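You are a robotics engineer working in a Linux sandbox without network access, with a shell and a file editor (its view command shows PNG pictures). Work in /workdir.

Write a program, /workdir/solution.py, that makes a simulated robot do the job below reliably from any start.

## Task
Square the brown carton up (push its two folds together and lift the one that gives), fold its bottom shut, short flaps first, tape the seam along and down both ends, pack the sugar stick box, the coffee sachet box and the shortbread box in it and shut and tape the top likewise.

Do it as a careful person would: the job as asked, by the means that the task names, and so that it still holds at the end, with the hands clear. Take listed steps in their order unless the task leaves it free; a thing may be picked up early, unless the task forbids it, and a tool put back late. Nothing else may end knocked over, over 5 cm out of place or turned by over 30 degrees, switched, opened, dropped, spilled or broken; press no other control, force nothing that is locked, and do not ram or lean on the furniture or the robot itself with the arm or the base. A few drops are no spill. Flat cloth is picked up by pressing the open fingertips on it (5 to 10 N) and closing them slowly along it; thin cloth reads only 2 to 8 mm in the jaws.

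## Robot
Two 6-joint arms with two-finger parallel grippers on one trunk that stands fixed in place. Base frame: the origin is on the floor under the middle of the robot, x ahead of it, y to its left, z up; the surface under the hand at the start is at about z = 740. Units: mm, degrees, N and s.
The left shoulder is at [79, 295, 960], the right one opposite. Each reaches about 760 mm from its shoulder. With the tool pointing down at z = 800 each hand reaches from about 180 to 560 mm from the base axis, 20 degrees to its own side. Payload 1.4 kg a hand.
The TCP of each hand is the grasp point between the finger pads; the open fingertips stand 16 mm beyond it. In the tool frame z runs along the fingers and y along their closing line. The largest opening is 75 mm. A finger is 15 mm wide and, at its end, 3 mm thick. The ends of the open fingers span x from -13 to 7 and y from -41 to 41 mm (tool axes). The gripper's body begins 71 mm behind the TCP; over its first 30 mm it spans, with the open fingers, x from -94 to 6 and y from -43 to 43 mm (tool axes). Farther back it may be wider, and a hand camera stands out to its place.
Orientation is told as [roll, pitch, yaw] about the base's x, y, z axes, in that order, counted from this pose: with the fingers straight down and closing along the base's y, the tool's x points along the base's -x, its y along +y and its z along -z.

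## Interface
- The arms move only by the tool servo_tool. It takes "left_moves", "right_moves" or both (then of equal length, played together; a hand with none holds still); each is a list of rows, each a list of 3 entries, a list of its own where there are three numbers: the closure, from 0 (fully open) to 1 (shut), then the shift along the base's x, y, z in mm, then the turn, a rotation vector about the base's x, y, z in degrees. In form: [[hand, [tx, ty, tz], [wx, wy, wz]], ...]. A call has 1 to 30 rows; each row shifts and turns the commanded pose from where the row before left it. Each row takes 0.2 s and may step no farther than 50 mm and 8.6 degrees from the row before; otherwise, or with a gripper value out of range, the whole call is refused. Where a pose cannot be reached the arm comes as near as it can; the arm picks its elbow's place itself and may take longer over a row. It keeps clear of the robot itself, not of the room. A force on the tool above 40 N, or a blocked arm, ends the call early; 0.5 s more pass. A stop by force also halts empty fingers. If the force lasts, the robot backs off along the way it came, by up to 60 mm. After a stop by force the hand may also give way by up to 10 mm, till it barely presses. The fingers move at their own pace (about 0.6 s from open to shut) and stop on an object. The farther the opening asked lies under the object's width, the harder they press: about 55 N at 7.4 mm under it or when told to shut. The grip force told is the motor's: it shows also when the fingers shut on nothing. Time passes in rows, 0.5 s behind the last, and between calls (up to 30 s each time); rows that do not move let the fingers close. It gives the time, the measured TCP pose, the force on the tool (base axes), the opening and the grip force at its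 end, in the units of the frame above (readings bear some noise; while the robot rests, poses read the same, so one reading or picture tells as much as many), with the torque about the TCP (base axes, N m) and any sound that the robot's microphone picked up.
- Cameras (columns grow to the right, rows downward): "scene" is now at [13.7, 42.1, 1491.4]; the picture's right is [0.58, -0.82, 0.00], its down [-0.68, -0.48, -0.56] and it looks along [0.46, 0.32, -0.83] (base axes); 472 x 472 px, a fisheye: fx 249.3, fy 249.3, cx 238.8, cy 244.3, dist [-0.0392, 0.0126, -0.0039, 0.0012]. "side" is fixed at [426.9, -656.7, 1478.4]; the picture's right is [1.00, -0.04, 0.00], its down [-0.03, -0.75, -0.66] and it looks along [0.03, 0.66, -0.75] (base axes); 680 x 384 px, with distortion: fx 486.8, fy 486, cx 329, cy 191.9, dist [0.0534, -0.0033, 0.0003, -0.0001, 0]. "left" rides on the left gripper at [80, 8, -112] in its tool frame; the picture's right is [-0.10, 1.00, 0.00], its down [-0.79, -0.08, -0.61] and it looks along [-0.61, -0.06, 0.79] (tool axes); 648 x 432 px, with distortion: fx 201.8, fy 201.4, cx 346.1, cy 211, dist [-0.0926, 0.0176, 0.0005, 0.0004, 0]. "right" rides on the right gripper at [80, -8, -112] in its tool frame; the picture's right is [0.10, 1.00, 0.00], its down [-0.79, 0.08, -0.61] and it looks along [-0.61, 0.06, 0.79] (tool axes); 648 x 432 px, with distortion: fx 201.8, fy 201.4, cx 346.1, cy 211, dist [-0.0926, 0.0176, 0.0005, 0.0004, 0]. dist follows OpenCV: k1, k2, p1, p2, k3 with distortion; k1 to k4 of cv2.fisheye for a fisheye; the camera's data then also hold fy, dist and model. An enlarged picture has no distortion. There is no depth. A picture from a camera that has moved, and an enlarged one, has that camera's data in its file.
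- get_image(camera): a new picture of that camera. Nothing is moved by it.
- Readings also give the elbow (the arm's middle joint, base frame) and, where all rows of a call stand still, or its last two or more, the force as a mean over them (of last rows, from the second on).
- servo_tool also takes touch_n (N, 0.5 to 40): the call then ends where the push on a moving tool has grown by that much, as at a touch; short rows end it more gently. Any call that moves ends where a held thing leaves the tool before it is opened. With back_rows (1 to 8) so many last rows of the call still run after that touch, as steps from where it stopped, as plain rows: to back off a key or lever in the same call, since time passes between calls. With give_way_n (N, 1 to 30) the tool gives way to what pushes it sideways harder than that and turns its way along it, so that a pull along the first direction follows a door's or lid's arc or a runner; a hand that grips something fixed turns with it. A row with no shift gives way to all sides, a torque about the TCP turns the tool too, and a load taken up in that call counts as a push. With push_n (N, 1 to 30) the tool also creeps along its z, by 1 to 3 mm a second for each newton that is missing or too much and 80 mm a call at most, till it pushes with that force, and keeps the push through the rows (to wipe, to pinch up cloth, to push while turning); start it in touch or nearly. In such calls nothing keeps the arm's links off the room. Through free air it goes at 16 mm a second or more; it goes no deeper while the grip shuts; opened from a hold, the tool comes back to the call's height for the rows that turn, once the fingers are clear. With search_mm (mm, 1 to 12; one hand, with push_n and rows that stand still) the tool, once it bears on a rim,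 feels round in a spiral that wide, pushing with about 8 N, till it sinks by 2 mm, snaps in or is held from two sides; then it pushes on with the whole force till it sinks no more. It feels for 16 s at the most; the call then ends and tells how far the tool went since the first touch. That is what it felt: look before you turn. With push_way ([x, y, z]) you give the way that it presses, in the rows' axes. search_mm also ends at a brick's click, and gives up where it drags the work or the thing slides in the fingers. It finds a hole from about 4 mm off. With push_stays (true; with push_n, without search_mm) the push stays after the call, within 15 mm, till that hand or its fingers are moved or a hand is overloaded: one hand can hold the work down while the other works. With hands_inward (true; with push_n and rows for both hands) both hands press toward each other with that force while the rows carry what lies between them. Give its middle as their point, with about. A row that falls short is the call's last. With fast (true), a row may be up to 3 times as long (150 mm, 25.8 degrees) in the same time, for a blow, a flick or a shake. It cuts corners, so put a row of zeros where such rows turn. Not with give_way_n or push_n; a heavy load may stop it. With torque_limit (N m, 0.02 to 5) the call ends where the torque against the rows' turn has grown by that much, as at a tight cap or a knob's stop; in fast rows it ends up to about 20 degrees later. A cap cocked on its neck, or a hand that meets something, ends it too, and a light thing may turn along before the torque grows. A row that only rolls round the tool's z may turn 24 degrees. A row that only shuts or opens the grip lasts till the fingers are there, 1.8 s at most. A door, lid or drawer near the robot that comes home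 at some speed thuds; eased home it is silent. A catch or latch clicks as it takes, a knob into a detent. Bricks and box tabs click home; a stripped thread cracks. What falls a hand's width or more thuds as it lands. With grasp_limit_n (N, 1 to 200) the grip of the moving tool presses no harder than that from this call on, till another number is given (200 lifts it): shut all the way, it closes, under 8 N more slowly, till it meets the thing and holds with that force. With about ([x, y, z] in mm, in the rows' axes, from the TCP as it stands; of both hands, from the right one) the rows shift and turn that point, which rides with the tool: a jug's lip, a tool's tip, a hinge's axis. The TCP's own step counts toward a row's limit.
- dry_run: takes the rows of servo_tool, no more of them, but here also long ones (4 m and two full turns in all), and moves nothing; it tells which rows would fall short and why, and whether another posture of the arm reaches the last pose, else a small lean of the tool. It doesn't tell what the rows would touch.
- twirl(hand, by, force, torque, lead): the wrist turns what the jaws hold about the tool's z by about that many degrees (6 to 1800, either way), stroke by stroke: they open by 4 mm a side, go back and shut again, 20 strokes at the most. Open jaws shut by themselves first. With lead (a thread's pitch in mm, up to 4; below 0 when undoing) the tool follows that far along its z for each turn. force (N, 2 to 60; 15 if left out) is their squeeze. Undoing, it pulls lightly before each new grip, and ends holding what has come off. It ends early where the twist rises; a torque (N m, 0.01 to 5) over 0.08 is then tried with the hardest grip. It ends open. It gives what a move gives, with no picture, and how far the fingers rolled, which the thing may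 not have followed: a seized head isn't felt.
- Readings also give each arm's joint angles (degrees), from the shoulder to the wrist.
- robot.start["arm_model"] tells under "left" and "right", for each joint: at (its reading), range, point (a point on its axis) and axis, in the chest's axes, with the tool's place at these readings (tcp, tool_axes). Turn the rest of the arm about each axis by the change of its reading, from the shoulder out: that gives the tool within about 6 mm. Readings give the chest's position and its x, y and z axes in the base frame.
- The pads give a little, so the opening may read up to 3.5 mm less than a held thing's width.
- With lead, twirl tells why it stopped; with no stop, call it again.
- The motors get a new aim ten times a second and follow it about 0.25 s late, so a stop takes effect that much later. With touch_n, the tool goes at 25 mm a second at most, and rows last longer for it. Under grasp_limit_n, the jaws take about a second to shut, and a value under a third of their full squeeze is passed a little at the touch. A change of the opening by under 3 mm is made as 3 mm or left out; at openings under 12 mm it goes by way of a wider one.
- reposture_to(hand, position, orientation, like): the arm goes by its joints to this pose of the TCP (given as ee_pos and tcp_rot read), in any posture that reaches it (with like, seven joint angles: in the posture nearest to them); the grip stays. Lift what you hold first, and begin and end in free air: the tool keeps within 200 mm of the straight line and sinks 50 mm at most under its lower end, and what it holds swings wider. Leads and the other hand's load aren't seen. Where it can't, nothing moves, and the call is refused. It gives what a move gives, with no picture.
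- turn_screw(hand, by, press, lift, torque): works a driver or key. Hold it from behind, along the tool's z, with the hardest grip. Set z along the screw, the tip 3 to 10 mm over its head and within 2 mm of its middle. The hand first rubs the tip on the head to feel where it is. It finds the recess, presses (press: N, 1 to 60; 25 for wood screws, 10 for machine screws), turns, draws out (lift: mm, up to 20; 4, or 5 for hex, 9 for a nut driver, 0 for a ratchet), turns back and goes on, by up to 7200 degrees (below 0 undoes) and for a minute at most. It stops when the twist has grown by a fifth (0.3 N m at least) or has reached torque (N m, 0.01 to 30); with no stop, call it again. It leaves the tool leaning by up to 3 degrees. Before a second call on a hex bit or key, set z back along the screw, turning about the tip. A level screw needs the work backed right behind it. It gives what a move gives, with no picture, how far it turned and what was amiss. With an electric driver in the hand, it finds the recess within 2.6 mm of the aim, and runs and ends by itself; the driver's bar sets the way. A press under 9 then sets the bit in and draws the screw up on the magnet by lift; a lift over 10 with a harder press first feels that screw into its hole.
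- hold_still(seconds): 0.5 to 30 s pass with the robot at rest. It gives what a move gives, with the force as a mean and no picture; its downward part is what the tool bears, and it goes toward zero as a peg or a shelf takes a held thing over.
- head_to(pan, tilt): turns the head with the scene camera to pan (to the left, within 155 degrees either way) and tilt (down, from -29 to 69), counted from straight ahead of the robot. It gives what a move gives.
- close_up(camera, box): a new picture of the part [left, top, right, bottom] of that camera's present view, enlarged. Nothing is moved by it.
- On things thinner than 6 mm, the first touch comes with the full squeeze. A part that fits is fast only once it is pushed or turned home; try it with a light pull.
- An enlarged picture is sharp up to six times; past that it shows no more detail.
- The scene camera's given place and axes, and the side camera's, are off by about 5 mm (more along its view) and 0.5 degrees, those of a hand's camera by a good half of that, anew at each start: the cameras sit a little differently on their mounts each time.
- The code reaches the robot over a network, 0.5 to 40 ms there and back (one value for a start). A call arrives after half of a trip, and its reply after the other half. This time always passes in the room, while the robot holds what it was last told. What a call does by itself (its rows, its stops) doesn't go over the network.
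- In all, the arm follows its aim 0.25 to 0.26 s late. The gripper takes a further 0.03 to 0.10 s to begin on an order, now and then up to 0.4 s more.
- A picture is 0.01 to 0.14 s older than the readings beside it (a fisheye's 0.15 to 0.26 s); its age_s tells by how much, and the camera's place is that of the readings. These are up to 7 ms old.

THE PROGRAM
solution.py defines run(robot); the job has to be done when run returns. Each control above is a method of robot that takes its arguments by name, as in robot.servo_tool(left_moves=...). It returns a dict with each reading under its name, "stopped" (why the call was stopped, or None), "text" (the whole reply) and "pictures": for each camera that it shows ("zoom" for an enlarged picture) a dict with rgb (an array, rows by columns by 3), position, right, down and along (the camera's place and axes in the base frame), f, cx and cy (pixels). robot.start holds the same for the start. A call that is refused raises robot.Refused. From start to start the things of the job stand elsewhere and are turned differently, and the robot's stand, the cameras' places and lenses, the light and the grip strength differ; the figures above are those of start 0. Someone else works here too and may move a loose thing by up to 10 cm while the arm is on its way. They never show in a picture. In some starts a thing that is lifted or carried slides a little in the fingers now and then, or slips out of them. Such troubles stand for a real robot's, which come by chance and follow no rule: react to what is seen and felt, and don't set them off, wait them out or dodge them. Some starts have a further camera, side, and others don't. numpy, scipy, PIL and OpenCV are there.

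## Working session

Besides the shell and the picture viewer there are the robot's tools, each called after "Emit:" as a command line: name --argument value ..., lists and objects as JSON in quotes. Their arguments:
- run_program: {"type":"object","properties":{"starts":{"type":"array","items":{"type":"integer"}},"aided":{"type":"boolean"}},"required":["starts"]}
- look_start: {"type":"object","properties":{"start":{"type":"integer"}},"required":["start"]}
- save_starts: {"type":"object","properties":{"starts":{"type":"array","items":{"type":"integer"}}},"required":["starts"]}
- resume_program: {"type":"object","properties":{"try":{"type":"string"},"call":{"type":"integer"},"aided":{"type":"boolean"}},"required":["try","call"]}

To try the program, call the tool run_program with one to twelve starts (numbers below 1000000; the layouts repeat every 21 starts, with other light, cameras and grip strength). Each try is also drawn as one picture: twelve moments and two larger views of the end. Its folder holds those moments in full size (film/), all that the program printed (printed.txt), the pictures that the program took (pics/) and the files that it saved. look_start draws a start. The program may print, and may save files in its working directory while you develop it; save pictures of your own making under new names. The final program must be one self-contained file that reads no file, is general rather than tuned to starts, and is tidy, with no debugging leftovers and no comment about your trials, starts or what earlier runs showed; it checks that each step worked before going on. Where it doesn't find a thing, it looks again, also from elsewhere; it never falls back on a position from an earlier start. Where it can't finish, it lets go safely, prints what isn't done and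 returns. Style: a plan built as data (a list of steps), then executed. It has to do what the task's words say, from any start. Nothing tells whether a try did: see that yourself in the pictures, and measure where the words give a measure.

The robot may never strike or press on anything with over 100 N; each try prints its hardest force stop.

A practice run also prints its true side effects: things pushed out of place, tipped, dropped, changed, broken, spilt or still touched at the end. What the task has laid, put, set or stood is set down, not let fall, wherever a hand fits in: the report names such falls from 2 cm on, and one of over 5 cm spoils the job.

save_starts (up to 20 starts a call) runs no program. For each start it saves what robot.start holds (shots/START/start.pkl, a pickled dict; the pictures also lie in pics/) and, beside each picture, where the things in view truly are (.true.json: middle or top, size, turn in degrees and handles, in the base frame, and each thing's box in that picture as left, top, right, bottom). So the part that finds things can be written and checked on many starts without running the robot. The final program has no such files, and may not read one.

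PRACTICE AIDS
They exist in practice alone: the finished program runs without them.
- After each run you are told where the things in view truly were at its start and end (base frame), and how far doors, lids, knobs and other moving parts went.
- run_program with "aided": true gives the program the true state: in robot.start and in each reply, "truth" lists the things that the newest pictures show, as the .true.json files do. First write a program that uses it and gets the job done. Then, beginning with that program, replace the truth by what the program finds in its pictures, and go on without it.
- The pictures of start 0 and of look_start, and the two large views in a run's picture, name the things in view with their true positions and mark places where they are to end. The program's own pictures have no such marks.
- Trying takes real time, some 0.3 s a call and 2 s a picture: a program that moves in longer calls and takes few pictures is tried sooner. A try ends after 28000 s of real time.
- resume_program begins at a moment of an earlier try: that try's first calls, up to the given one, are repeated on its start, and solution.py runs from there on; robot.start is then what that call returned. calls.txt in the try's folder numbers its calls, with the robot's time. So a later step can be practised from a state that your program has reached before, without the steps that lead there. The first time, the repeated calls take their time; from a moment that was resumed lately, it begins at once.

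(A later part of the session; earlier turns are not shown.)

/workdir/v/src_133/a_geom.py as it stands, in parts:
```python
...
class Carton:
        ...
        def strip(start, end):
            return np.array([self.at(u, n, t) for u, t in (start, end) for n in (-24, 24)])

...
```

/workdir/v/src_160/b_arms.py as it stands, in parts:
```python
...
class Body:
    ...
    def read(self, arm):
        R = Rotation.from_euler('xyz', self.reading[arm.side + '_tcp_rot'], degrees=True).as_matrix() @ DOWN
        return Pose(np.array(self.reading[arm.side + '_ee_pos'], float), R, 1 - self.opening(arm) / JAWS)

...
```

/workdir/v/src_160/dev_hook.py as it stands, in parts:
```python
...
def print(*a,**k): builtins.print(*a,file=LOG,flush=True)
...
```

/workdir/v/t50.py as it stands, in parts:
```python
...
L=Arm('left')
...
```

```bash
cd /workdir && ls runs/162_start101 | head; cat pr.sh tk.sh; sed -n 1,187p src/dev_hook.py
```

```text
cal_left.pkl
cal_right.pkl
calls.txt
film
film.png
log.txt
looks.pkl
pics
printed.txt
solution.py
#!/bin/bash
# pr.sh [prefix] : log of the newest run(s)
for d in $(ls -d runs/${1:-$(ls runs | tail -1)}*); do echo "== $d"; cut -c1-190 $d/log.txt | sed 's/  */ /g;s/\. / /g;s/\.\]/]/g;s/\[ /[/g'; done
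#!/bin/bash
# tk.sh RUN a b [all]: track lines
awk -F'|' -v a=$2 -v b=$3 -v all=$4 '{split($1,w," "); if(w[1]>=a&&w[1]<=b){ if(all=="") print $1"|"$2"|"$4; else print $1"|"$3"|"$4}}' runs/$1/track.txt | sed 's/servo //;s/travel<travel/tr/;s/close look<look<//;s/  */ /g' | cut -c1-200
# ======== development only
import sys,pickle,warnings,types,traceback
warnings.simplefilter('ignore'); np.set_printoptions(precision=1,suppress=True,linewidth=200)
sys.path.insert(0,'/workdir')
from lib0 import project as _project
EDGE=dict(enumerate([(250,735),(260,520),(200,600),(245,530),(295,440),(330,530),(240,600),(210,620),(340,470),(205,500),(265,550),(225,520),(300,520),(205,600),(340,540),(270,500),(270,500),(200,520),(230,600),(215,600),(270,460)]))
import builtins
LOG=open('log.txt','w'); TRACK=open('track.txt','w')
def print(*a,**k): builtins.print(*a,file=LOG,flush=True)
D=types.SimpleNamespace(n=0,T={},job=None,looks=[],states={},start=None,fails=[])
def note(reply):
    for t in reply.get('truth',[]): D.T[t['name'].replace('brown carton ','')]=dict(t,n=D.n)
def true_carton(guess=None):
    T=D.T; g=lambda k:np.array(T[k]['centre'],float)
    if not all(k in T for k in ('back wall','brown carton','back top flap','back bottom flap')): return None
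    C=(g('back wall')+g('brown carton'))/2
    d=g('back wall')-g('brown carton'); t=np.array(T['back wall']['axis'],float); corner=180-T['back wall']['now']
    if 'back top flap' in T and 'back bottom flap' in T: t=unit(np.array(T['back top flap']['pivot'])-T['back bottom flap']['pivot'])
    a=np.array(T['back top flap']['axis'],float) if 'back top flap' in T else a
    a=unit(a)*np.sign(a@toward(-65)); yaw=heading(a); floored=guess.floored if guess else False
    end='top' if floored else 'bottom'; t=unit(g('back '+end+' flap') if 0 else np.array(T['back '+end+' flap']['pivot'])-g('back wall'))
    tip=np.degrees(np.arctan2(-t@np.cross(Z,a),t[2])); n=np.cross(t,a)
    if (g('back wall')-g('brown carton'))@n<0: d=-d
    if abs(corner-90)>1.5 and (d@a>0)!=(corner<90): corner=180-corner
    flaps={}
    for k in SIDES:
        f=T.get(f'{k} {end} flap')
        if f and (k=='front' or k+' wall' in T):
            v=g(k+' wall' if k!='front' else 'brown carton')-C
            if k in('left','right'): side='right' if v@a>0 else 'left'
            else: side='back' if v@n>0 else 'front'
            flaps[side]=f['now']
    c=Carton(C[0],C[1],yaw,tip,corner,floored,dict(dict.fromkeys(SIDES,0.),**flaps)); c.z=C[2]; c.roll=np.degrees(np.arcsin(a[2])); return c
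def cstr(c):
    if c is None: return '?'
    return f"({c.x:.0f},{c.y:.0f}) yaw {c.yaw:.0f}"+(f" tip {c.tip:.0f}" if abs(c.tip)>1.5 else '')+(f" roll {c.roll:.0f}" if abs(getattr(c,'roll',0))>1.5 else '')+(f" dz {c.z-c.centre[2]:.0f}" if abs(getattr(c,'z',c.centre[2])-c.centre[2])>3 else '')+(f" al {c.corner:.0f}" if abs(c.corner-90)>2.5 else '')+' '+' '.join(f'{k[0]}{v:.0f}' for k,v in c.flaps.items() if abs(v)>1.5)
def true_box(name,size):
    t=D.T[name]; return on_table(*t['centre'][:2],t['yaw'],size)
def record(kind,pic,guess):
    b=D.job.body; D.looks.append(dict(kind=kind,n=D.n,pic={k:v for k,v in pic.items() if k!='rgb'},png=cv2.imencode('.png',pic['rgb'])[1],truth={k:v for k,v in D.T.items() if v['n']==D.n},guess=plain(guess),reading={k:v for k,v in b.reading.items() if k not in('pictures','truth','text')},load=[a.load for a in b.arms],step=D.step))
def plain(x):
    if isinstance(x,dict): return {k:plain(v) for k,v in x.items()}
    if isinstance(x,list): return [plain(v) for v in x]
    if isinstance(x,tuple): return tuple(plain(v) for v in x)
    if hasattr(x,'__dataclass_fields__'): return ('__',type(x).__name__,{k:plain(getattr(x,k)) for k in x.__dataclass_fields__})
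    return x
def unplain(x):
    if isinstance(x,dict): return {k:unplain(v) for k,v in x.items()}
    if isinstance(x,list): return [unplain(v) for v in x]
    if isinstance(x,tuple) and len(x)==3 and isinstance(x[0],str) and x[0]=='__': return globals()[x[1]](**unplain(x[2]))
    if isinstance(x,tuple): return tuple(unplain(v) for v in x)
    return x
#EYES
_ch=Eyes.calibrate_hand
def ch(arm,views,hands,*things):
    pickle.dump(plain(dict(side=arm.side,pics=D.hp[-len(views):],hands=hands,things=list(things),T=dict(D.T))),open(f'cal_{arm.side}.pkl','wb')); return _ch(arm,views,hands,*things)
Eyes.calibrate_hand=staticmethod(ch); _hv=Eyes.hand_view; D.hp=[]
def hv(s,arm):
    v=_hv(s,arm); p=D.last['pictures'][arm.side]; D.hp.append(dict(pic={k:x for k,x in p.items() if k!='rgb'},png=cv2.imencode('.png',p['rgb'])[1])); return v
Eyes.hand_view=hv
def fresh(k): return D.T.get(k,{}).get('n',-9)>=D.n-1
_look=Eyes.look
def look(s,points):
    v=_look(s,points); f=sys._getframe(1); kind=f.f_code.co_name; L=f.f_locals
    record(kind,D.last['pictures']['zoom'],[L.get(k) for k in ('point','axes','height')] if kind=='roller' else L.get('guess',L.get('guesses',L.get('carton')))); D.looks[-1].update(mount=s.mount,wood=s.wood,anywhere=L.get('anywhere')); return v
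Eyes.look=look
def spy(name,report):
    f=getattr(Eyes,name)
    def g(s,*a):
        r=f(s,*a); D.looks[-1]['result']=plain(r)
        try: t='NOT SEEN' if r is None and name!='calibrate' else report(s,r,*a)
        except Exception as e: t=f'? {e!r}'
        if t: print('   see',D.n,name,t)
        return r
    setattr(Eyes,name,g)
def rep_carton(s,c,g,any):
    t=true_carton(g); moved=g and (np.hypot(c.x-g.x,c.y-g.y)>40 or c.tip!=g.tip)
    if t is None or not fresh('back wall'): return f'moved {cstr(g)} -> {cstr(c)}' if moved else ''
    e=np.array([c.x-t.x,c.y-t.y,c.yaw-t.yaw,c.corner-t.corner])
    if moved or (abs(e)>[6,6,3,8]).any() or abs(c.tip-t.tip)>20: return f'{"moved "+cstr(g)+" -> " if moved else ""}{cstr(c)} TRUE {cstr(t)}'
def berr(b,k,per): return np.r_[b.centre[:2]-D.T[k]['centre'][:2],wrapped(heading(b.axes[:,0])-D.T[k]['yaw'],per)]
def rep_goods(s,G,g,c,any):
    return ' '.join(f'{k[:3]} {berr(b,k,180)}' for k,b in G.items() if fresh(k) and abs(berr(b,k,180)).max()>6)+' '.join(f' {k[:3]} moved {(b.centre-g[k].centre)[:2]}' for k,b in G.items() if g[k] and np.linalg.norm(b.centre-g[k].centre)>25)
def rep_gun(s,b,g,c,fallen,any):
    k='red tape gun'; return (f'face {b.axes[2,2]:.0f} {[(k,round(float(x[0])),round(float(x[1]),2)) for k,x in s.fits.items()]} ' if len(s.fits)>1 or b.axes[2,2]<.5 else '')+(f'err {berr(b,k,360)}' if fresh(k) and abs(berr(b,k,360)).max()>6 else '')+(f' moved {(b.centre-g.centre)[:2]}' if g and np.linalg.norm(b.centre-g.centre)>30 else '')
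def rep_roller(s,r,hand,point,axes,h):
    A=D.job.carton.axes; out=f'seen-read {(r[0]-point)@A} turn {turn_between(axes,r[1])@A}'
    if fresh('red tape gun'): P,G=true_gun(axes); out+=f' err {(r[0]-P)@A}'
    return out
spy('carton',rep_carton); spy('goods',rep_goods); spy('gun',rep_gun); spy('roller',rep_roller); spy('calibrate',lambda s,r:f'{s.mount[:3]} {s.mount[3:].round(2).tolist()}')
spy('room',lambda s,r:f'{r.front} {r.left} {[(f.centre[:2],f.size[1]) for f in r.fixtures]}')
def true_gun(axes):
    t=D.T['red tape gun']; c=np.array(t['centre'],float); d=unit(c-np.array(t['handles'][0]))
    from scipy.optimize import least_squares
    def res(w):
        G=turned(w)@axes; v=G[:,1] if abs(G[2,1])<abs(G[2,0]) else G[:,0]
        return np.r_[(G@unit([94,18,0])-d)*57,np.degrees(np.arccos(G[2,2]))-t['tilt'],w*[.05,.05,.5]]
    G=turned(least_squares(res,np.zeros(3)).x)@axes; return c+G@GUN_ROLLER,G
def roller_str(job):
    b=job.body; m=b.measured(b.right); spot,hold=job.gun_in_hand; c=true_carton(job.carton); out=f" rol{((m.p+m.R@spot-c.on_top())@c.axes).round()}"
    if 'look' in OPT:
        job.eyes.look(m.p+m.R@spot+lattice(2)*250); P,G=true_gun(m.R@hold.T); out+=f" true{((P-c.on_top())@c.axes).round()} turn{(turn_between(m.R@hold.T,G)@c.axes).round()}"
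    if OPT.get('look')=='2' and (m.p+m.R@spot-c.on_top())@c.a>30:
        if not hasattr(D,'side'): D.side=b.call('get_image',camera='side')['pictures']['side']
        u,v=_project(D.side,c.on_top(110))[0]; b.call('close_up',camera='side',box=[int(u-57),int(v-40),int(u+57),int(v+40)])
    return out
_call=Body.call
def call(s,name,**k):
    D.n+=1; r=D.last=_call(s,name,**k); note(r)
    f=sys._getframe(1); names=[]
    while f:
        if f.f_code.co_name not in('go','move','play','run','run1','f','call','g','<module>') and f.f_code.co_filename==call.__code__.co_filename: names.append(f.f_code.co_name)
        f=f.f_back
    try: c=cstr(true_carton(D.job.carton))+('' if fresh('back wall') else '?')
    except Exception: c='?'
    builtins.print(D.n,name[:5],'<'.join(names[:3]),'|',c,'|',*[f"{k[:3]}{np.array(D.T[k]['centre']).round().astype(int).tolist()}{D.T[k]['yaw']:.0f}{'' if fresh(k) else '?'}".replace(' ','') for k in ['red tape gun',*GOODS] if k in D.T],'|',*[f"{a.side[0]}{s.measured(a).p.round().astype(int).tolist()}{s.opening(a):.0f}".replace(' ','') for a in s.arms],*[l for l in r['text'].split('\n') if 'heard' in l or 'reach' in l],file=TRACK,flush=True)
    return r
Body.call=call
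_play=Body.play
def play(s,*a):
    r=_play(s,*a)
    if r[0]: print('  stop',D.n,r[0][:110])
    return r
Body.play=play
_move=Body.move
def move(s,paths,**k):
    f=sys._getframe(1); names=[]
    while f:
        if f.f_code.co_name not in('go','move','travel','run','<module>') and f.f_code.co_filename==move.__code__.co_filename: names.append(f'{f.f_code.co_name}:{f.f_lineno}')
        f=f.f_back
    s.sounds0=len(s.sounds)
    try: _move(s,paths,**k)
    except Trouble as e: print('  !!',D.n,names[:2],str(e)[:60]); raise
    if any(n.split(':')[0] in OPT.get('v','').split(',') for n in names) and 'park' not in str(names):
        print('  ',D.n,names[0].split(':')[0][:9],cstr(true_carton(D.job.carton)),*[f'e{a.side[0]}{(s.measured(a).p-a.pose.p).round()}' for a in paths],s.sounds[s.sounds0:].replace('heard:',''),roller_str(D.job) if 'tape_seam' in str(names) and s.right in paths else '',tip_str(D.job,list(paths)[0]) if 'push_flap' in names[0] else '')
Body.move=move
def tip_str(job,arm):
    c=true_carton(job.carton); side='front' if 'long' in D.step else 'back' if 'hold' in D.step else arm.side; f=c.flap(side); m=job.body.measured(arm); P=m.p+m.R@TIP-f.hinge; an=c.flaps[side]
    return f"tip r{P@f.along(an):.0f} h{P@f.outward(an):.0f} n{P@c.n:.0f}"
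def post_mortem(job):
    b=job.body; P=job.carton.centre if job.carton else [450,-100,800]
    for cam,h in (('scene',90),('side',150)):
        try:
            u,v=_project(b.call('get_image',camera=cam)['pictures'][cam],P)[0]; b.call('close_up',camera=cam,box=[int(max(u-h,0)),int(max(v-h*.8,0)),int(u+h),int(min(v+h*.8,384))])
        except Exception as e: print('no',cam)
real_run=run
def run(robot):
    try: run1(robot)
    finally:
        try: robot.close_up(camera='scene',box=[226,440,246,460])
        except Exception: pass
        pickle.dump(D.looks,open('looks.pkl','wb')); LOG.close(); L=open('log.txt').read().split('\n')
        builtins.print(len(D.fails),'troubles |',*[l[:50] for l in L if l][-1:],'| stops',sum(l.startswith('  stop') for l in L))
def run1(robot):
    note(robot.start); job=D.job=Job(robot); first=0; D.n=0; D.step=''
    if 'resume' in OPT:
        import glob,re
        tr,n=[(d.split('/')[-2],n) for d in glob.glob(f'/workdir/runs/{OPT["resume"]}*/calls.txt') for n,t in re.findall(r'^(\d+) ([\d.]+) s',open(d).read(),re.M) if abs(float(t)-robot.start['time_s'])<1.5 and int(n) in pickle.load(open(d.replace('calls.txt','states.pkl'),'rb'))][0]; print('resumed',tr,n)
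        S=pickle.load(open(f'/workdir/runs/{tr}/states.pkl','rb')); D.states={k:v for k,v in S.items() if k<=int(n)}; st=unplain(S[int(n)]); D.n=int(n); first=st['next']; D.T=dict(st['T'],**D.T)
        job.__dict__.update(st['job']); job.eyes.__dict__.update(st['eyes'])
        for a,x in zip(job.body.arms,st['arms']): a.__dict__.update(x)
    class Stop(Exception): pass
    count=[0]
    def wrap(st,i):
        act=st.action
        def f(job):
            D.step=name=st.name
            if i>=int(OPT.get('upto',99)) or count[0]>=int(OPT.get('steps',999)): raise Stop
            count[0]+=1
            try: act(job)
            except Trouble as trouble:
                print(f'FAILED {name}: {trouble} |',D.n,cstr(true_carton(job.carton))); D.fails.append(name); post_mortem(job)
                if OPT.get('retry')=='0': raise Stop
                raise
            c=true_carton(job.carton); extra=''
            if name.startswith('pack') and c: t=D.T[name[9:]]; extra=f"{(np.array(t['centre'])-c.centre)@c.axes} yaw {wrapped(t['yaw']-c.yaw,180):.0f} tilt {t['tilt']}"
            print(f'{i} #{D.n} t={job.body.reading["time_s"]:.0f} {name}:',cstr(c),extra,job.body.sounds.replace('heard:','').replace(', ',' ').replace('rip','r').replace(' r','r') if 'tape_seam' not in OPT.get('v','') else ''); job.body.sounds=''
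            D.states[D.n]=plain(dict(next=i+1,T=dict(D.T),job={k:v for k,v in job.__dict__.items() if k not in('body','left','right','go','move','eyes')},eyes={k:v for k,v in job.eyes.__dict__.items() if k!='body'},arms=[dict(a.__dict__) for a in job.body.arms]))
            pickle.dump(D.states,open('states.pkl','wb'))
        st.action=f
    for i,st in enumerate(PLAN): wrap(st,i)
    for i,st in {id(l):(i-1,l) for i,st in enumerate(PLAN) for l in st.lead_up if l not in PLAN}.values(): wrap(st,i)
    del PLAN[:first]; globals()['Job']=type('J',(),{'__new__':lambda c,r:job})
    try: real_run(robot)
    except (Stop,SystemExit): pass
    except Exception: traceback.print_exc(file=LOG)
    if 'steps' in OPT: post_mortem(job)
```

```bash
cd /workdir && sed -n 338,360p runs/162_start101/calls.txt | cut -c1-330
```

```text
338 635.6 s servo_tool
339 637.7 s servo_tool
340 640.6 s servo_tool
341 646.5 s servo_tool
342 646.6 s close_up
343 653.3 s servo_tool
344 654.8 s servo_tool
345 660.3 s servo_tool
346 662.1 s servo_tool
347 664.3 s servo_tool
348 665.2 s servo_tool
349 665.9 s servo_tool
350 667.4 s servo_tool
351 668.1 s servo_tool
352 670.0 s servo_tool
353 671.7 s servo_tool
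354 673.4 s servo_tool
355 675.5 s servo_tool
356 677.2 s servo_tool
357 682.9 s servo_tool
358 689.6 s servo_tool
359 696.1 s servo_tool
360 697.0 s servo_tool
```

```bash
cd /workdir && sed -n 300,360p runs/162_start101/track.txt | cut -d'|' -f1,2,4 | cut -c1-170; grep -n "roller" runs/162_start101/log.txt; grep -n "^1[23] #" runs/162_start101/log.txt
```

```text
300 servo mv<travel<travel | (366,-176) yaw -54 l90 r90 f90 b53 | l[354,-82,1009]51 r[375,-253,940]0
301 servo mv<push_flap<hold_flaps_shut | (366,-176) yaw -54 l90 r90 f90 b53 | l[342,-88,997]51 r[375,-253,940]0
302 servo mv<push_flap<hold_flaps_shut | (366,-176) yaw -54 l90 r90 f90 b56 | l[324,-94,986]51 r[375,-253,940]0
303 servo mv<push_flap<hold_flaps_shut | (365,-176) yaw -54 l90 r90 f90 b73 | l[316,-100,970]51 r[375,-253,940]0
304 servo mv<push_flap<hold_flaps_shut | (365,-176) yaw -54 l90 r90 f90 b85 | l[313,-103,957]51 r[375,-253,940]0
305 servo mv<push_flap<hold_flaps_shut | (365,-176) yaw -54 l90 r90 f90 b90 | l[313,-104,950]50 r[375,-253,940]0
306 servo mv<push_flap<hold_flaps_shut | (365,-176) yaw -54 l90 r90 f90 b90 | l[316,-102,949]50 r[375,-253,940]0
307 servo mv<push_flap<hold_flaps_shut | (366,-176) yaw -54 l90 r90 f90 b90 | l[314,-103,949]50 r[375,-253,940]0
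308 servo mv<fingertips<hold_flaps_shut | (366,-176) yaw -54 l90 r90 f90 b90 | l[315,-102,947]50 r[375,-253,940]0
309 servo mv<fingertips<hold_flaps_shut | (366,-176) yaw -54 l90 r90 f90 b86 | l[310,-106,947]51 r[375,-253,940]0
310 servo mv<fingertips<hold_flaps_shut | (366,-176) yaw -54 l90 r90 f90 b90 | l[313,-104,944]50 r[375,-253,940]0
311 servo mv<hold_flaps_shut | (366,-176) yaw -54 l90 r90 f90 b90 | l[314,-104,944]50 r[354,-266,1007]0
312 close look<look<gun | (366,-176) yaw -54 l90 r90 f90 b90 | l[314,-104,944]50 r[354,-266,1007]0
313 servo mv<travel<travel | (366,-176) yaw -54 l90 r90 f90 b90 | l[314,-104,945]50 r[346,-552,850]75
314 close look<look<gun | (366,-176) yaw -54 l90 r90 f90 b90 | l[314,-104,945]50 r[346,-552,850]75
315 servo mv<take_gun<lift_gun | (366,-176) yaw -54 l90 r90 f90 b90 | l[314,-104,944]50 r[359,-541,772]75
316 servo mv<take_gun<lift_gun | (366,-176) yaw -54 l90 r90 f90 b90 | l[314,-104,944]50 r[359,-541,771]22
317 servo mv<travel<travel | (366,-176) yaw -54 l90 r90 f90 b90 | l[314,-104,944]50 r[433,-443,948]22
318 servo mv<travel<travel | (366,-176) yaw -54 l90 r90 f90 b90 | l[314,-104,944]50 r[501,-353,1167]22
319 servo mv<lift_gun | (366,-176) yaw -54 l90 r90 f90 b90 | l[314,-104,944]50 r[372,-267,1151]22
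320 servo mv<lift_gun | (366,-176) yaw -54 l90 r90 f90 b90 | l[314,-104,944]50 r[374,-266,1132]22
321 hold_ stay<wait<lift_gun | (366,-176) yaw -54 l90 r90 f90 b90 | l[314,-104,944]50 r[374,-266,1132]22
322 close look<look<carton | (366,-176) yaw -54 l90 r90 f90 b90 | l[314,-104,944]50 r[374,-266,1132]22
323 close look<look<roller | (366,-176) yaw -54 l90 r90 f90 b90 | l[314,-104,944]50 r[374,-266,1132]22
324 servo mv<lift_gun | (366,-176) yaw -54 l90 r90 f90 b90 | l[314,-104,944]50 r[528,-374,1038]22
325 servo mv<draw<bring_roller | (366,-176) yaw -54 l90 r90 f90 b90 | l[314,-104,944]50 r[525,-369,1036]22
326 servo mv<draw<bring_roller | (366,-176) yaw -54 l90 r90 f90 b90 | l[314,-104,944]50 r[527,-369,1039]22
327 servo mv<draw<bring_roller | (366,-176) yaw -54 l90 r90 f90 b90 | l[314,-104,944]50 r[528,-367,1042]22
328 servo mv<draw<tape_seam | (366,-176) yaw -54 l90 r90 f90 b90 | l[314,-104,944]50 r[521,-356,1051]22 heard: rip
329 servo mv<draw<tape_seam | (366,-176) yaw -54 l90 r90 f90 b90 | l[314,-104,944]50 r[519,-354,1056]22
330 servo mv<draw<tape_seam | (366,-176) yaw -54 l90 r90 f90 b90 | l[314,-104,944]50 r[518,-354,1038]22
331 servo mv<draw<tape_seam | (366,-176) yaw -54 l90 r90 f90 b90 | l[314,-104,944]50 r[517,-354,1052]22
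332 servo mv<draw<tape_seam | (366,-176) yaw -54 l90 r90 f90 b90 | l[314,-104,944]50 r[517,-354,1077]22 heard: rip, rip
333 servo mv<tape_seam | (366,-176) yaw -54 l90 r90 f90 b90 | l[314,-104,944]50 r[502,-336,1110]22 heard: rip
334 servo mv<draw<bring_roller | (366,-176) yaw -54 l90 r90 f90 b90 | l[314,-104,944]50 r[411,-231,1140]22
335 servo mv<draw<bring_roller | (366,-176) yaw -54 l90 r90 f90 b90 | l[314,-104,944]50 r[416,-231,1140]22
336 servo mv<draw<bring_roller | (366,-176) yaw -54 l90 r90 f90 b90 | l[314,-104,944]50 r[419,-231,1141]22
337 servo mv<draw<tape_seam | (366,-176) yaw -54 l90 r90 f90 b90 | l[315,-104,944]50 r[424,-230,1129]22
338 servo mv<draw<tape_seam | (366,-176) yaw -54 l90 r90 f90 b90 | l[315,-104,944]50 r[427,-235,1130]22
339 servo mv<draw<tape_seam | (366,-176) yaw -54 l90 r90 f90 b90 | l[315,-104,944]50 r[412,-219,1128]22 heard: rip
340 servo mv<draw<tape_seam | (366,-176) yaw -54 l90 r90 f90 b90 | l[315,-104,944]50 r[385,-183,1127]22 heard: rip, rip
341 servo mv<tape_seam | (366,-176) yaw -54 l90 r90 f90 b90 | l[402,-95,940]0 r[385,-182,1127]22
342 close look<look<carton | (366,-176) yaw -54 l90 r90 f90 b90 | l[402,-95,940]0 r[385,-182,1127]22
343 servo mv<draw<tape_seam | (366,-176) yaw -54 l90 r90 f90 b90 | l[401,-96,941]0 r[312,-90,1113]22 heard: rip, rip, rip, rip
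344 servo mv<draw<tape_seam | (366,-176) yaw -54 l90 r90 f90 b90 | l[401,-96,941]0 r[299,-74,1110]22
345 servo mv<draw<tape_seam | (366,-176) yaw -54 l90 r90 f90 b90 | l[401,-96,941]0 r[242,4,1092]22 heard: rip, rip, rip, rip
346 servo mv<draw<tape_seam | (366,-176) yaw -54 l90 r90 f90 b90 | l[401,-96,941]0 r[226,24,1089]22
347 servo mv<draw<bring_roller | (366,-176) yaw -54 l90 r90 f90 b90 | l[401,-96,941]0 r[202,42,1093]22
348 servo mv<draw<bring_roller | (366,-176) yaw -54 l90 r90 f90 b90 | l[401,-96,941]0 r[200,47,1085]22
349 servo mv<draw<bring_roller | (366,-176) yaw -54 l90 r90 f90 b90 | l[401,-96,941]0 r[199,49,1082]22
350 servo mv<draw<bring_roller | (366,-176) yaw -54 l90 r90 f90 b90 | l[401,-96,941]0 r[194,54,1048]22
351 servo mv<draw<bring_roller | (366,-176) yaw -54 l90 r90 f90 b90 | l[401,-96,941]0 r[195,52,1046]22
352 servo mv<draw<tape_seam | (366,-176) yaw -54 l90 r90 f90 b90 | l[401,-96,941]0 r[202,40,1047]22
353 servo mv<draw<tape_seam | (366,-176) yaw -54 l90 r90 f90 b90 | l[401,-96,941]0 r[204,39,1030]22
354 servo mv<draw<tape_seam | (366,-176) yaw -54 l90 r90 f90 b90 | l[401,-96,941]0 r[204,39,1009]22
355 servo mv<tape_seam | (366,-176) yaw -54 l90 r90 f90 b90 | l[401,-96,941]0 r[238,5,1046]22 heard: snap
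356 servo mv<draw<tape_seam | (366,-176) yaw -54 l90 r90 f90 b90 | l[401,-96,941]0 r[221,26,1040]22
357 servo mv<tape_seam | (366,-176) yaw -54 l90 r90 f90 b90 | l[423,-11,977]0 r[503,-345,1140]22
358 servo mv<travel<travel | (366,-176) yaw -54 l90 r90 f90 b90 | l[423,-11,977]0 r[377,-518,867]22
359 servo mv<travel<travel | (366,-176) yaw -54 l90 r90 f90 b90 | l[423,-11,977]0 r[367,-533,805]22
360 servo mv<travel<travel | (366,-176) yaw -54 l90 r90 f90 b90 | l[423,-11,977]0 r[365,-535,800]22
39:   see 323 roller seen-read [-5.7 -4.3 -1.2] turn [0.4 1.5 1.2] err [-0.7  0.6  0.8]
52:   see 416 roller seen-read [-5.9  7.8  1.1] turn [ 3.5  0.7 -2.9] err [0.3 9.5 0.6]
65:   see 509 roller seen-read [-3.6 12.  -0.3] turn [ 5.3  0.  -0.8] err [1.4 7.2 0.4]
78:   see 602 roller seen-read [-3.4 -1.6 -5.2] turn [0.7 1.2 1.6] err [0.2 0.5 0.9]
115:   see 853 roller seen-read [-4.9  0.2  2.5] turn [-0.1  1.2  1.2] err [0.7 0.2 1.1]
30:12 #254 t=489 hold the bottom shut: (366,-170) yaw -54 l90 r90 f90 b90  
38:12 #311 t=581 hold the bottom shut: (366,-176) yaw -54 l90 r90 f90 b90  
40:13 #324 t=612 take the tape gun to the bottom: (366,-176) yaw -54 l90 r90 f90 b90  
51:12 #404 t=758 hold the bottom shut: (372,-172) yaw -54 l90 r90 f90 b90  
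53:13 #417 t=789 take the tape gun to the bottom: (374,-172) yaw -54 l90 r90 f90 b90  
64:12 #497 t=937 hold the bottom shut: (374,-172) yaw -54 l90 r90 f90 b90  
66:13 #510 t=968 take the tape gun to the bottom: (376,-172) yaw -54 l90 r90 f90 b90  
77:12 #590 t=1116 hold the bottom shut: (375,-174) yaw -54 l90 r90 f90 b90  
79:13 #603 t=1150 take the tape gun to the bottom: (377,-174) yaw -54 l90 r90 f90 b90  
```

```bash
cd /workdir && for r in 436,450 529,543 620,635 870,885; do sed -n ${r}p runs/162_start101/track.txt | cut -d'|' -f1,2,4 | sed 's/servo mv<//;s/l90 r90 f90 b90//;s/l\[[^ ]* //' | cut -c1-130; echo; done
```

```text
436 tape_seam | (370,-175) yaw -54  | r[393,-181,1126]22
437 close look<look<carton | (370,-175) yaw -54  | r[393,-181,1126]22
438 draw<tape_seam | (370,-176) yaw -54  | r[320,-85,1112]22 heard: rip, rip, rip, rip
439 draw<tape_seam | (370,-176) yaw -54  | r[311,-72,1110]22
440 draw<tape_seam | (370,-176) yaw -54  | r[252,3,1091]22 heard: rip, rip, rip
441 draw<tape_seam | (369,-176) yaw -54  | r[231,32,1076]22 heard: rip
442 draw<bring_roller | (369,-176) yaw -54  | r[216,42,1074]22
443 draw<bring_roller | (369,-176) yaw -54  | r[209,48,1072]22
444 draw<bring_roller | (369,-176) yaw -54  | r[205,51,1037]22
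445 draw<tape_seam | (369,-176) yaw -54  | r[214,39,1033]22
446 draw<tape_seam | (369,-176) yaw -54  | r[219,36,1016]22
447 draw<tape_seam | (369,-176) yaw -54  | r[218,36,996]22
448 tape_seam | (370,-176) yaw -54  | r[248,4,1037]22
449 draw<tape_seam | (369,-176) yaw -54  | r[233,19,1025]22
450 tape_seam | (370,-176) yaw -54  | r[515,-348,1126]22 heard: snap

529 tape_seam | (370,-176) yaw -54  | r[387,-191,1128]22 heard: snap, rip
530 close look<look<carton | (370,-176) yaw -54  | r[387,-191,1128]22
531 draw<tape_seam | (370,-177) yaw -54  | r[313,-96,1117]22 heard: rip, rip, rip, rip
532 draw<tape_seam | (370,-177) yaw -54  | r[301,-81,1113]22
533 draw<tape_seam | (370,-177) yaw -54  | r[244,-6,1096]22
534 draw<tape_seam | (370,-177) yaw -54  | r[224,19,1085]22 heard: snap
535 draw<bring_roller | (370,-177) yaw -54  | r[209,32,1083]22
536 draw<bring_roller | (370,-177) yaw -54  | r[202,39,1079]22
537 draw<bring_roller | (370,-177) yaw -54  | r[197,44,1042]22
538 draw<tape_seam | (370,-177) yaw -54  | r[207,30,1044]22
539 draw<tape_seam | (370,-177) yaw -54  | r[212,29,1021]22
540 draw<tape_seam | (370,-177) yaw -54  | r[211,28,1003]22
541 tape_seam | (370,-177) yaw -54  | r[242,-7,1044]22
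542 draw<tape_seam | (370,-177) yaw -54  | r[225,9,1032]22
543 tape_seam | (370,-177) yaw -54  | r[510,-356,1134]22

620 tape_seam | (373,-176) yaw -54  | r[391,-183,1131]22
621 close look<look<carton | (373,-176) yaw -54  | r[391,-183,1131]22
622 draw<tape_seam | (373,-177) yaw -54  | r[317,-90,1119]22 heard: rip, rip, rip, rip
623 draw<tape_seam | (373,-177) yaw -54  | r[304,-75,1115]22
624 draw<tape_seam | (373,-177) yaw -54  | r[249,4,1096]22 heard: rip, rip, rip
625 draw<tape_seam | (373,-177) yaw -54  | r[228,27,1089]22 heard: rip
626 draw<bring_roller | (373,-177) yaw -54  | r[206,41,1092]22
627 draw<bring_roller | (373,-177) yaw -54  | r[203,47,1085]22
628 draw<bring_roller | (373,-177) yaw -54  | r[201,49,1084]22
629 draw<bring_roller | (373,-177) yaw -54  | r[199,52,1049]22
630 draw<tape_seam | (373,-177) yaw -54  | r[207,38,1046]22
631 draw<tape_seam | (373,-177) yaw -54  | r[212,36,1029]22 heard: rip
632 draw<tape_seam | (373,-177) yaw -54  | r[211,35,1008]22
633 tape_seam | (373,-177) yaw -54  | r[244,-1,1049]22 heard: snap
634 draw<tape_seam | (373,-178) yaw -54  | r[227,18,1040]22
635 tape_seam | (373,-178) yaw -54  | r[513,-349,1145]22

870 tape_seam | (376,-166) yaw -52 l91 r90 f90 b90 | r[390,-180,1043]22
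871 close look<look<carton | (376,-166) yaw -52 l91 r90 f90 b90 | r[390,-180,1043]22
872 draw<tape_seam | (376,-166) yaw -52 l91 r90 f90 b90 | r[315,-86,1029]22 heard: rip, rip, rip
873 draw<tape_seam | (376,-166) yaw -52 l91 r90 f90 b90 | r[306,-75,1026]22 heard: rip
874 draw<tape_seam | (376,-166) yaw -52 l91 r90 f90 b90 | r[245,4,1008]22 heard: rip, rip, rip
875 draw<tape_seam | (376,-166) yaw -52 l91 r90 f90 b90 | r[229,17,1005]22 heard: rip
876 draw<bring_roller | (376,-166) yaw -52 l91 r90 f90 b90 | r[201,49,1011]22
877 draw<bring_roller | (376,-166) yaw -52 l91 r90 f90 b90 | r[199,49,1009]22
878 draw<bring_roller | (376,-166) yaw -52 l91 r90 f90 b90 | r[198,46,1005]22
879 draw<bring_roller | (376,-166) yaw -52 l91 r90 f90 b90 | r[195,49,969]22
880 draw<tape_seam | (376,-166) yaw -52 l91 r90 f90 b90 | r[203,37,967]22
881 draw<tape_seam | (376,-166) yaw -52 l91 r90 f90 b90 | r[205,36,949]22 heard: rip
882 draw<tape_seam | (376,-166) yaw -52 l91 r90 f90 b90 | r[205,36,930]22 heard: rip, snap, rip
883 tape_seam | (376,-166) yaw -52 l91 r90 f90 b90 | r[237,1,960]22 heard: snap
884 draw<tape_seam | (376,-166) yaw -52 l91 r90 f90 b90 | r[220,20,960]22
885 tape_seam | (376,-166) yaw -52 l91 r90 f90 b90 | r[514,-336,1060]22
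```

```bash
cd /workdir && cat > v/fw.py <<'E'
import sys,glob,re
for pre in sys.argv[1:]:
  for d in sorted(glob.glob(f'/workdir/runs/{pre}*')):
    try: L=open(d+'/track.txt').read().split('\n')
    except: continue
    log=open(d+'/log.txt').read()
    out=[]
    for i,l in enumerate(L):
        # far wall: three draw<tape_seam lines after bring_roller, followed by mv<tape_seam, draw, mv
        if i+6<len(L) and 'bring_roller' in l and all('mv<draw<tape_seam' in L[i+k] for k in (1,2,3,5)) and 'mv<tape_seam' in L[i+4] and 'mv<tape_seam' in L[i+6]:
            s=lambda x:(x.split('heard:')[1] if 'heard' in x else '-').replace('rip','r').replace('snap','S').replace(', ','').strip()
            out.append('|'.join(s(L[i+k]) for k in (0,1,2,3,4,5,6)))
    print(d.split('/')[-1],out,re.findall(r'(\d+) mm of the seam',log), re.findall(r'tintmin (-?\d+)',log))
E
python3 v/fw.py 152 153 155 156 157 158 159 160 161 162
```

```text
152_start61 [] [] []
153_start68 [] [] []
153_start70 [] [] []
153_start71 [] [] []
153_start72 [] [] []
153_start77 [] [] []
153_start80 [] [] []
155_start61 [] [] []
156_start61 [] [] []
157_start61 [] [] []
158_start61 [] [] []
159_start61 [] [] []
160_start76 [] [] []
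160_start78 [] [] []
160_start79 [] [] []
160_start81 [] [] []
160_start82 [] [] []
160_start83 [] [] []
161_start84 [] [] []
161_start85 [] [] []
161_start86 [] [] []
161_start87 [] [] []
161_start88 [] [] []
161_start89 [] [] []
161_start90 [] [] []
161_start91 [] [] []
161_start92 [] [] []
161_start93 [] [] []
162_start101 ['-|-|-|-|S|-|-', '-|-|-|-|-|-|S', '-|-|-|-|-|-|-', '-|-|r|-|S|-|-', '-|-|r|rSr|S|-|-'] ['40', '40', '40', '40', '40', '40'] []
162_start94 ['-|r|r|r|S|-|-'] [] []
162_start95 ['-|r|r|r|S|-|-', '-|r|r|rSr|S|-|-'] [] []
162_start96 ['-|r|r|r|S|-|-', '-|r|r|rSr|S|-|-'] [] []
162_start97 ['-|r|r|r|S|-|-', '-|r|r|r|SrS|-|-'] [] []
162_start98 ['-|r|r|r|S|-|-', '-|r|r|r|SrS|-|-'] [] []
```

```bash
cd /workdir && ls runs/161_start84; tail -5 runs/161_start84/track.txt | cut -c1-200; grep -c . runs/161_start84/track.txt; grep -n "tape_seam" runs/161_start84/track.txt | tail -9 | cut -c1-60
```

```text
cal_left.pkl
cal_right.pkl
calls.txt
film
film.png
log.txt
looks.pkl
pics
printed.txt
solution.py
states.pkl
track.txt
604 servo carry_gun<move_gun<put_gun_back | (438,-90) yaw -37 l90 r90 f90 b90 | red[612,-423,779]4 sug[501,-89,765]-37 cof[455,-150,767]-36 sho[454,-143,804]-36 | l[259,516,984]75 r[571,-440,787]22
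605 servo leave_gun<carry_gun<move_gun | (438,-90) yaw -37 l90 r90 f90 b90 | red[620,-426,773]4 sug[501,-89,765]-37 cof[455,-150,767]-36 sho[454,-143,804]-36 | l[259,516,984]75 r[578,-443,777]22
606 servo leave_gun<carry_gun<move_gun | (438,-90) yaw -37 l90 r90 f90 b90 | red[618,-428,769]5 sug[501,-89,765]-37 cof[455,-150,767]-36 sho[454,-143,804]-36 | l[259,516,984]75 r[573,-440,845]60
607 servo travel<travel<park | (438,-90) yaw -37 l90 r90 f90 b90 | red[618,-428,769]5 sug[501,-89,765]-37 cof[455,-150,767]-36 sho[454,-143,804]-36 | l[259,516,984]75 r[264,-522,980]75
608 close look<look<gun | (438,-90) yaw -37 l90 r90 f90 b90 | red[618,-428,769]5 sug[501,-89,765]-37 cof[455,-150,767]-36 sho[454,-143,804]-36 | l[259,516,984]75 r[264,-522,980]75
608
575:575 servo draw<bring_roller<tape_seam | (438,-90) yaw -3
576:576 servo draw<bring_roller<tape_seam | (438,-90) yaw -3
577:577 servo draw<bring_roller<tape_seam | (438,-90) yaw -3
578:578 servo draw<tape_seam | (438,-90) yaw -37 l90 r90 f90
579:579 servo draw<tape_seam | (438,-90) yaw -37 l90 r90 f90
580:580 servo draw<tape_seam | (438,-90) yaw -37 l90 r90 f90
581:581 servo tape_seam | (438,-90) yaw -37 l90 r90 f90 b90 
582:582 servo draw<tape_seam | (438,-90) yaw -37 l90 r90 f90
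583:583 servo tape_seam | (438,-90) yaw -37 l90 r90 f90 b90 
```

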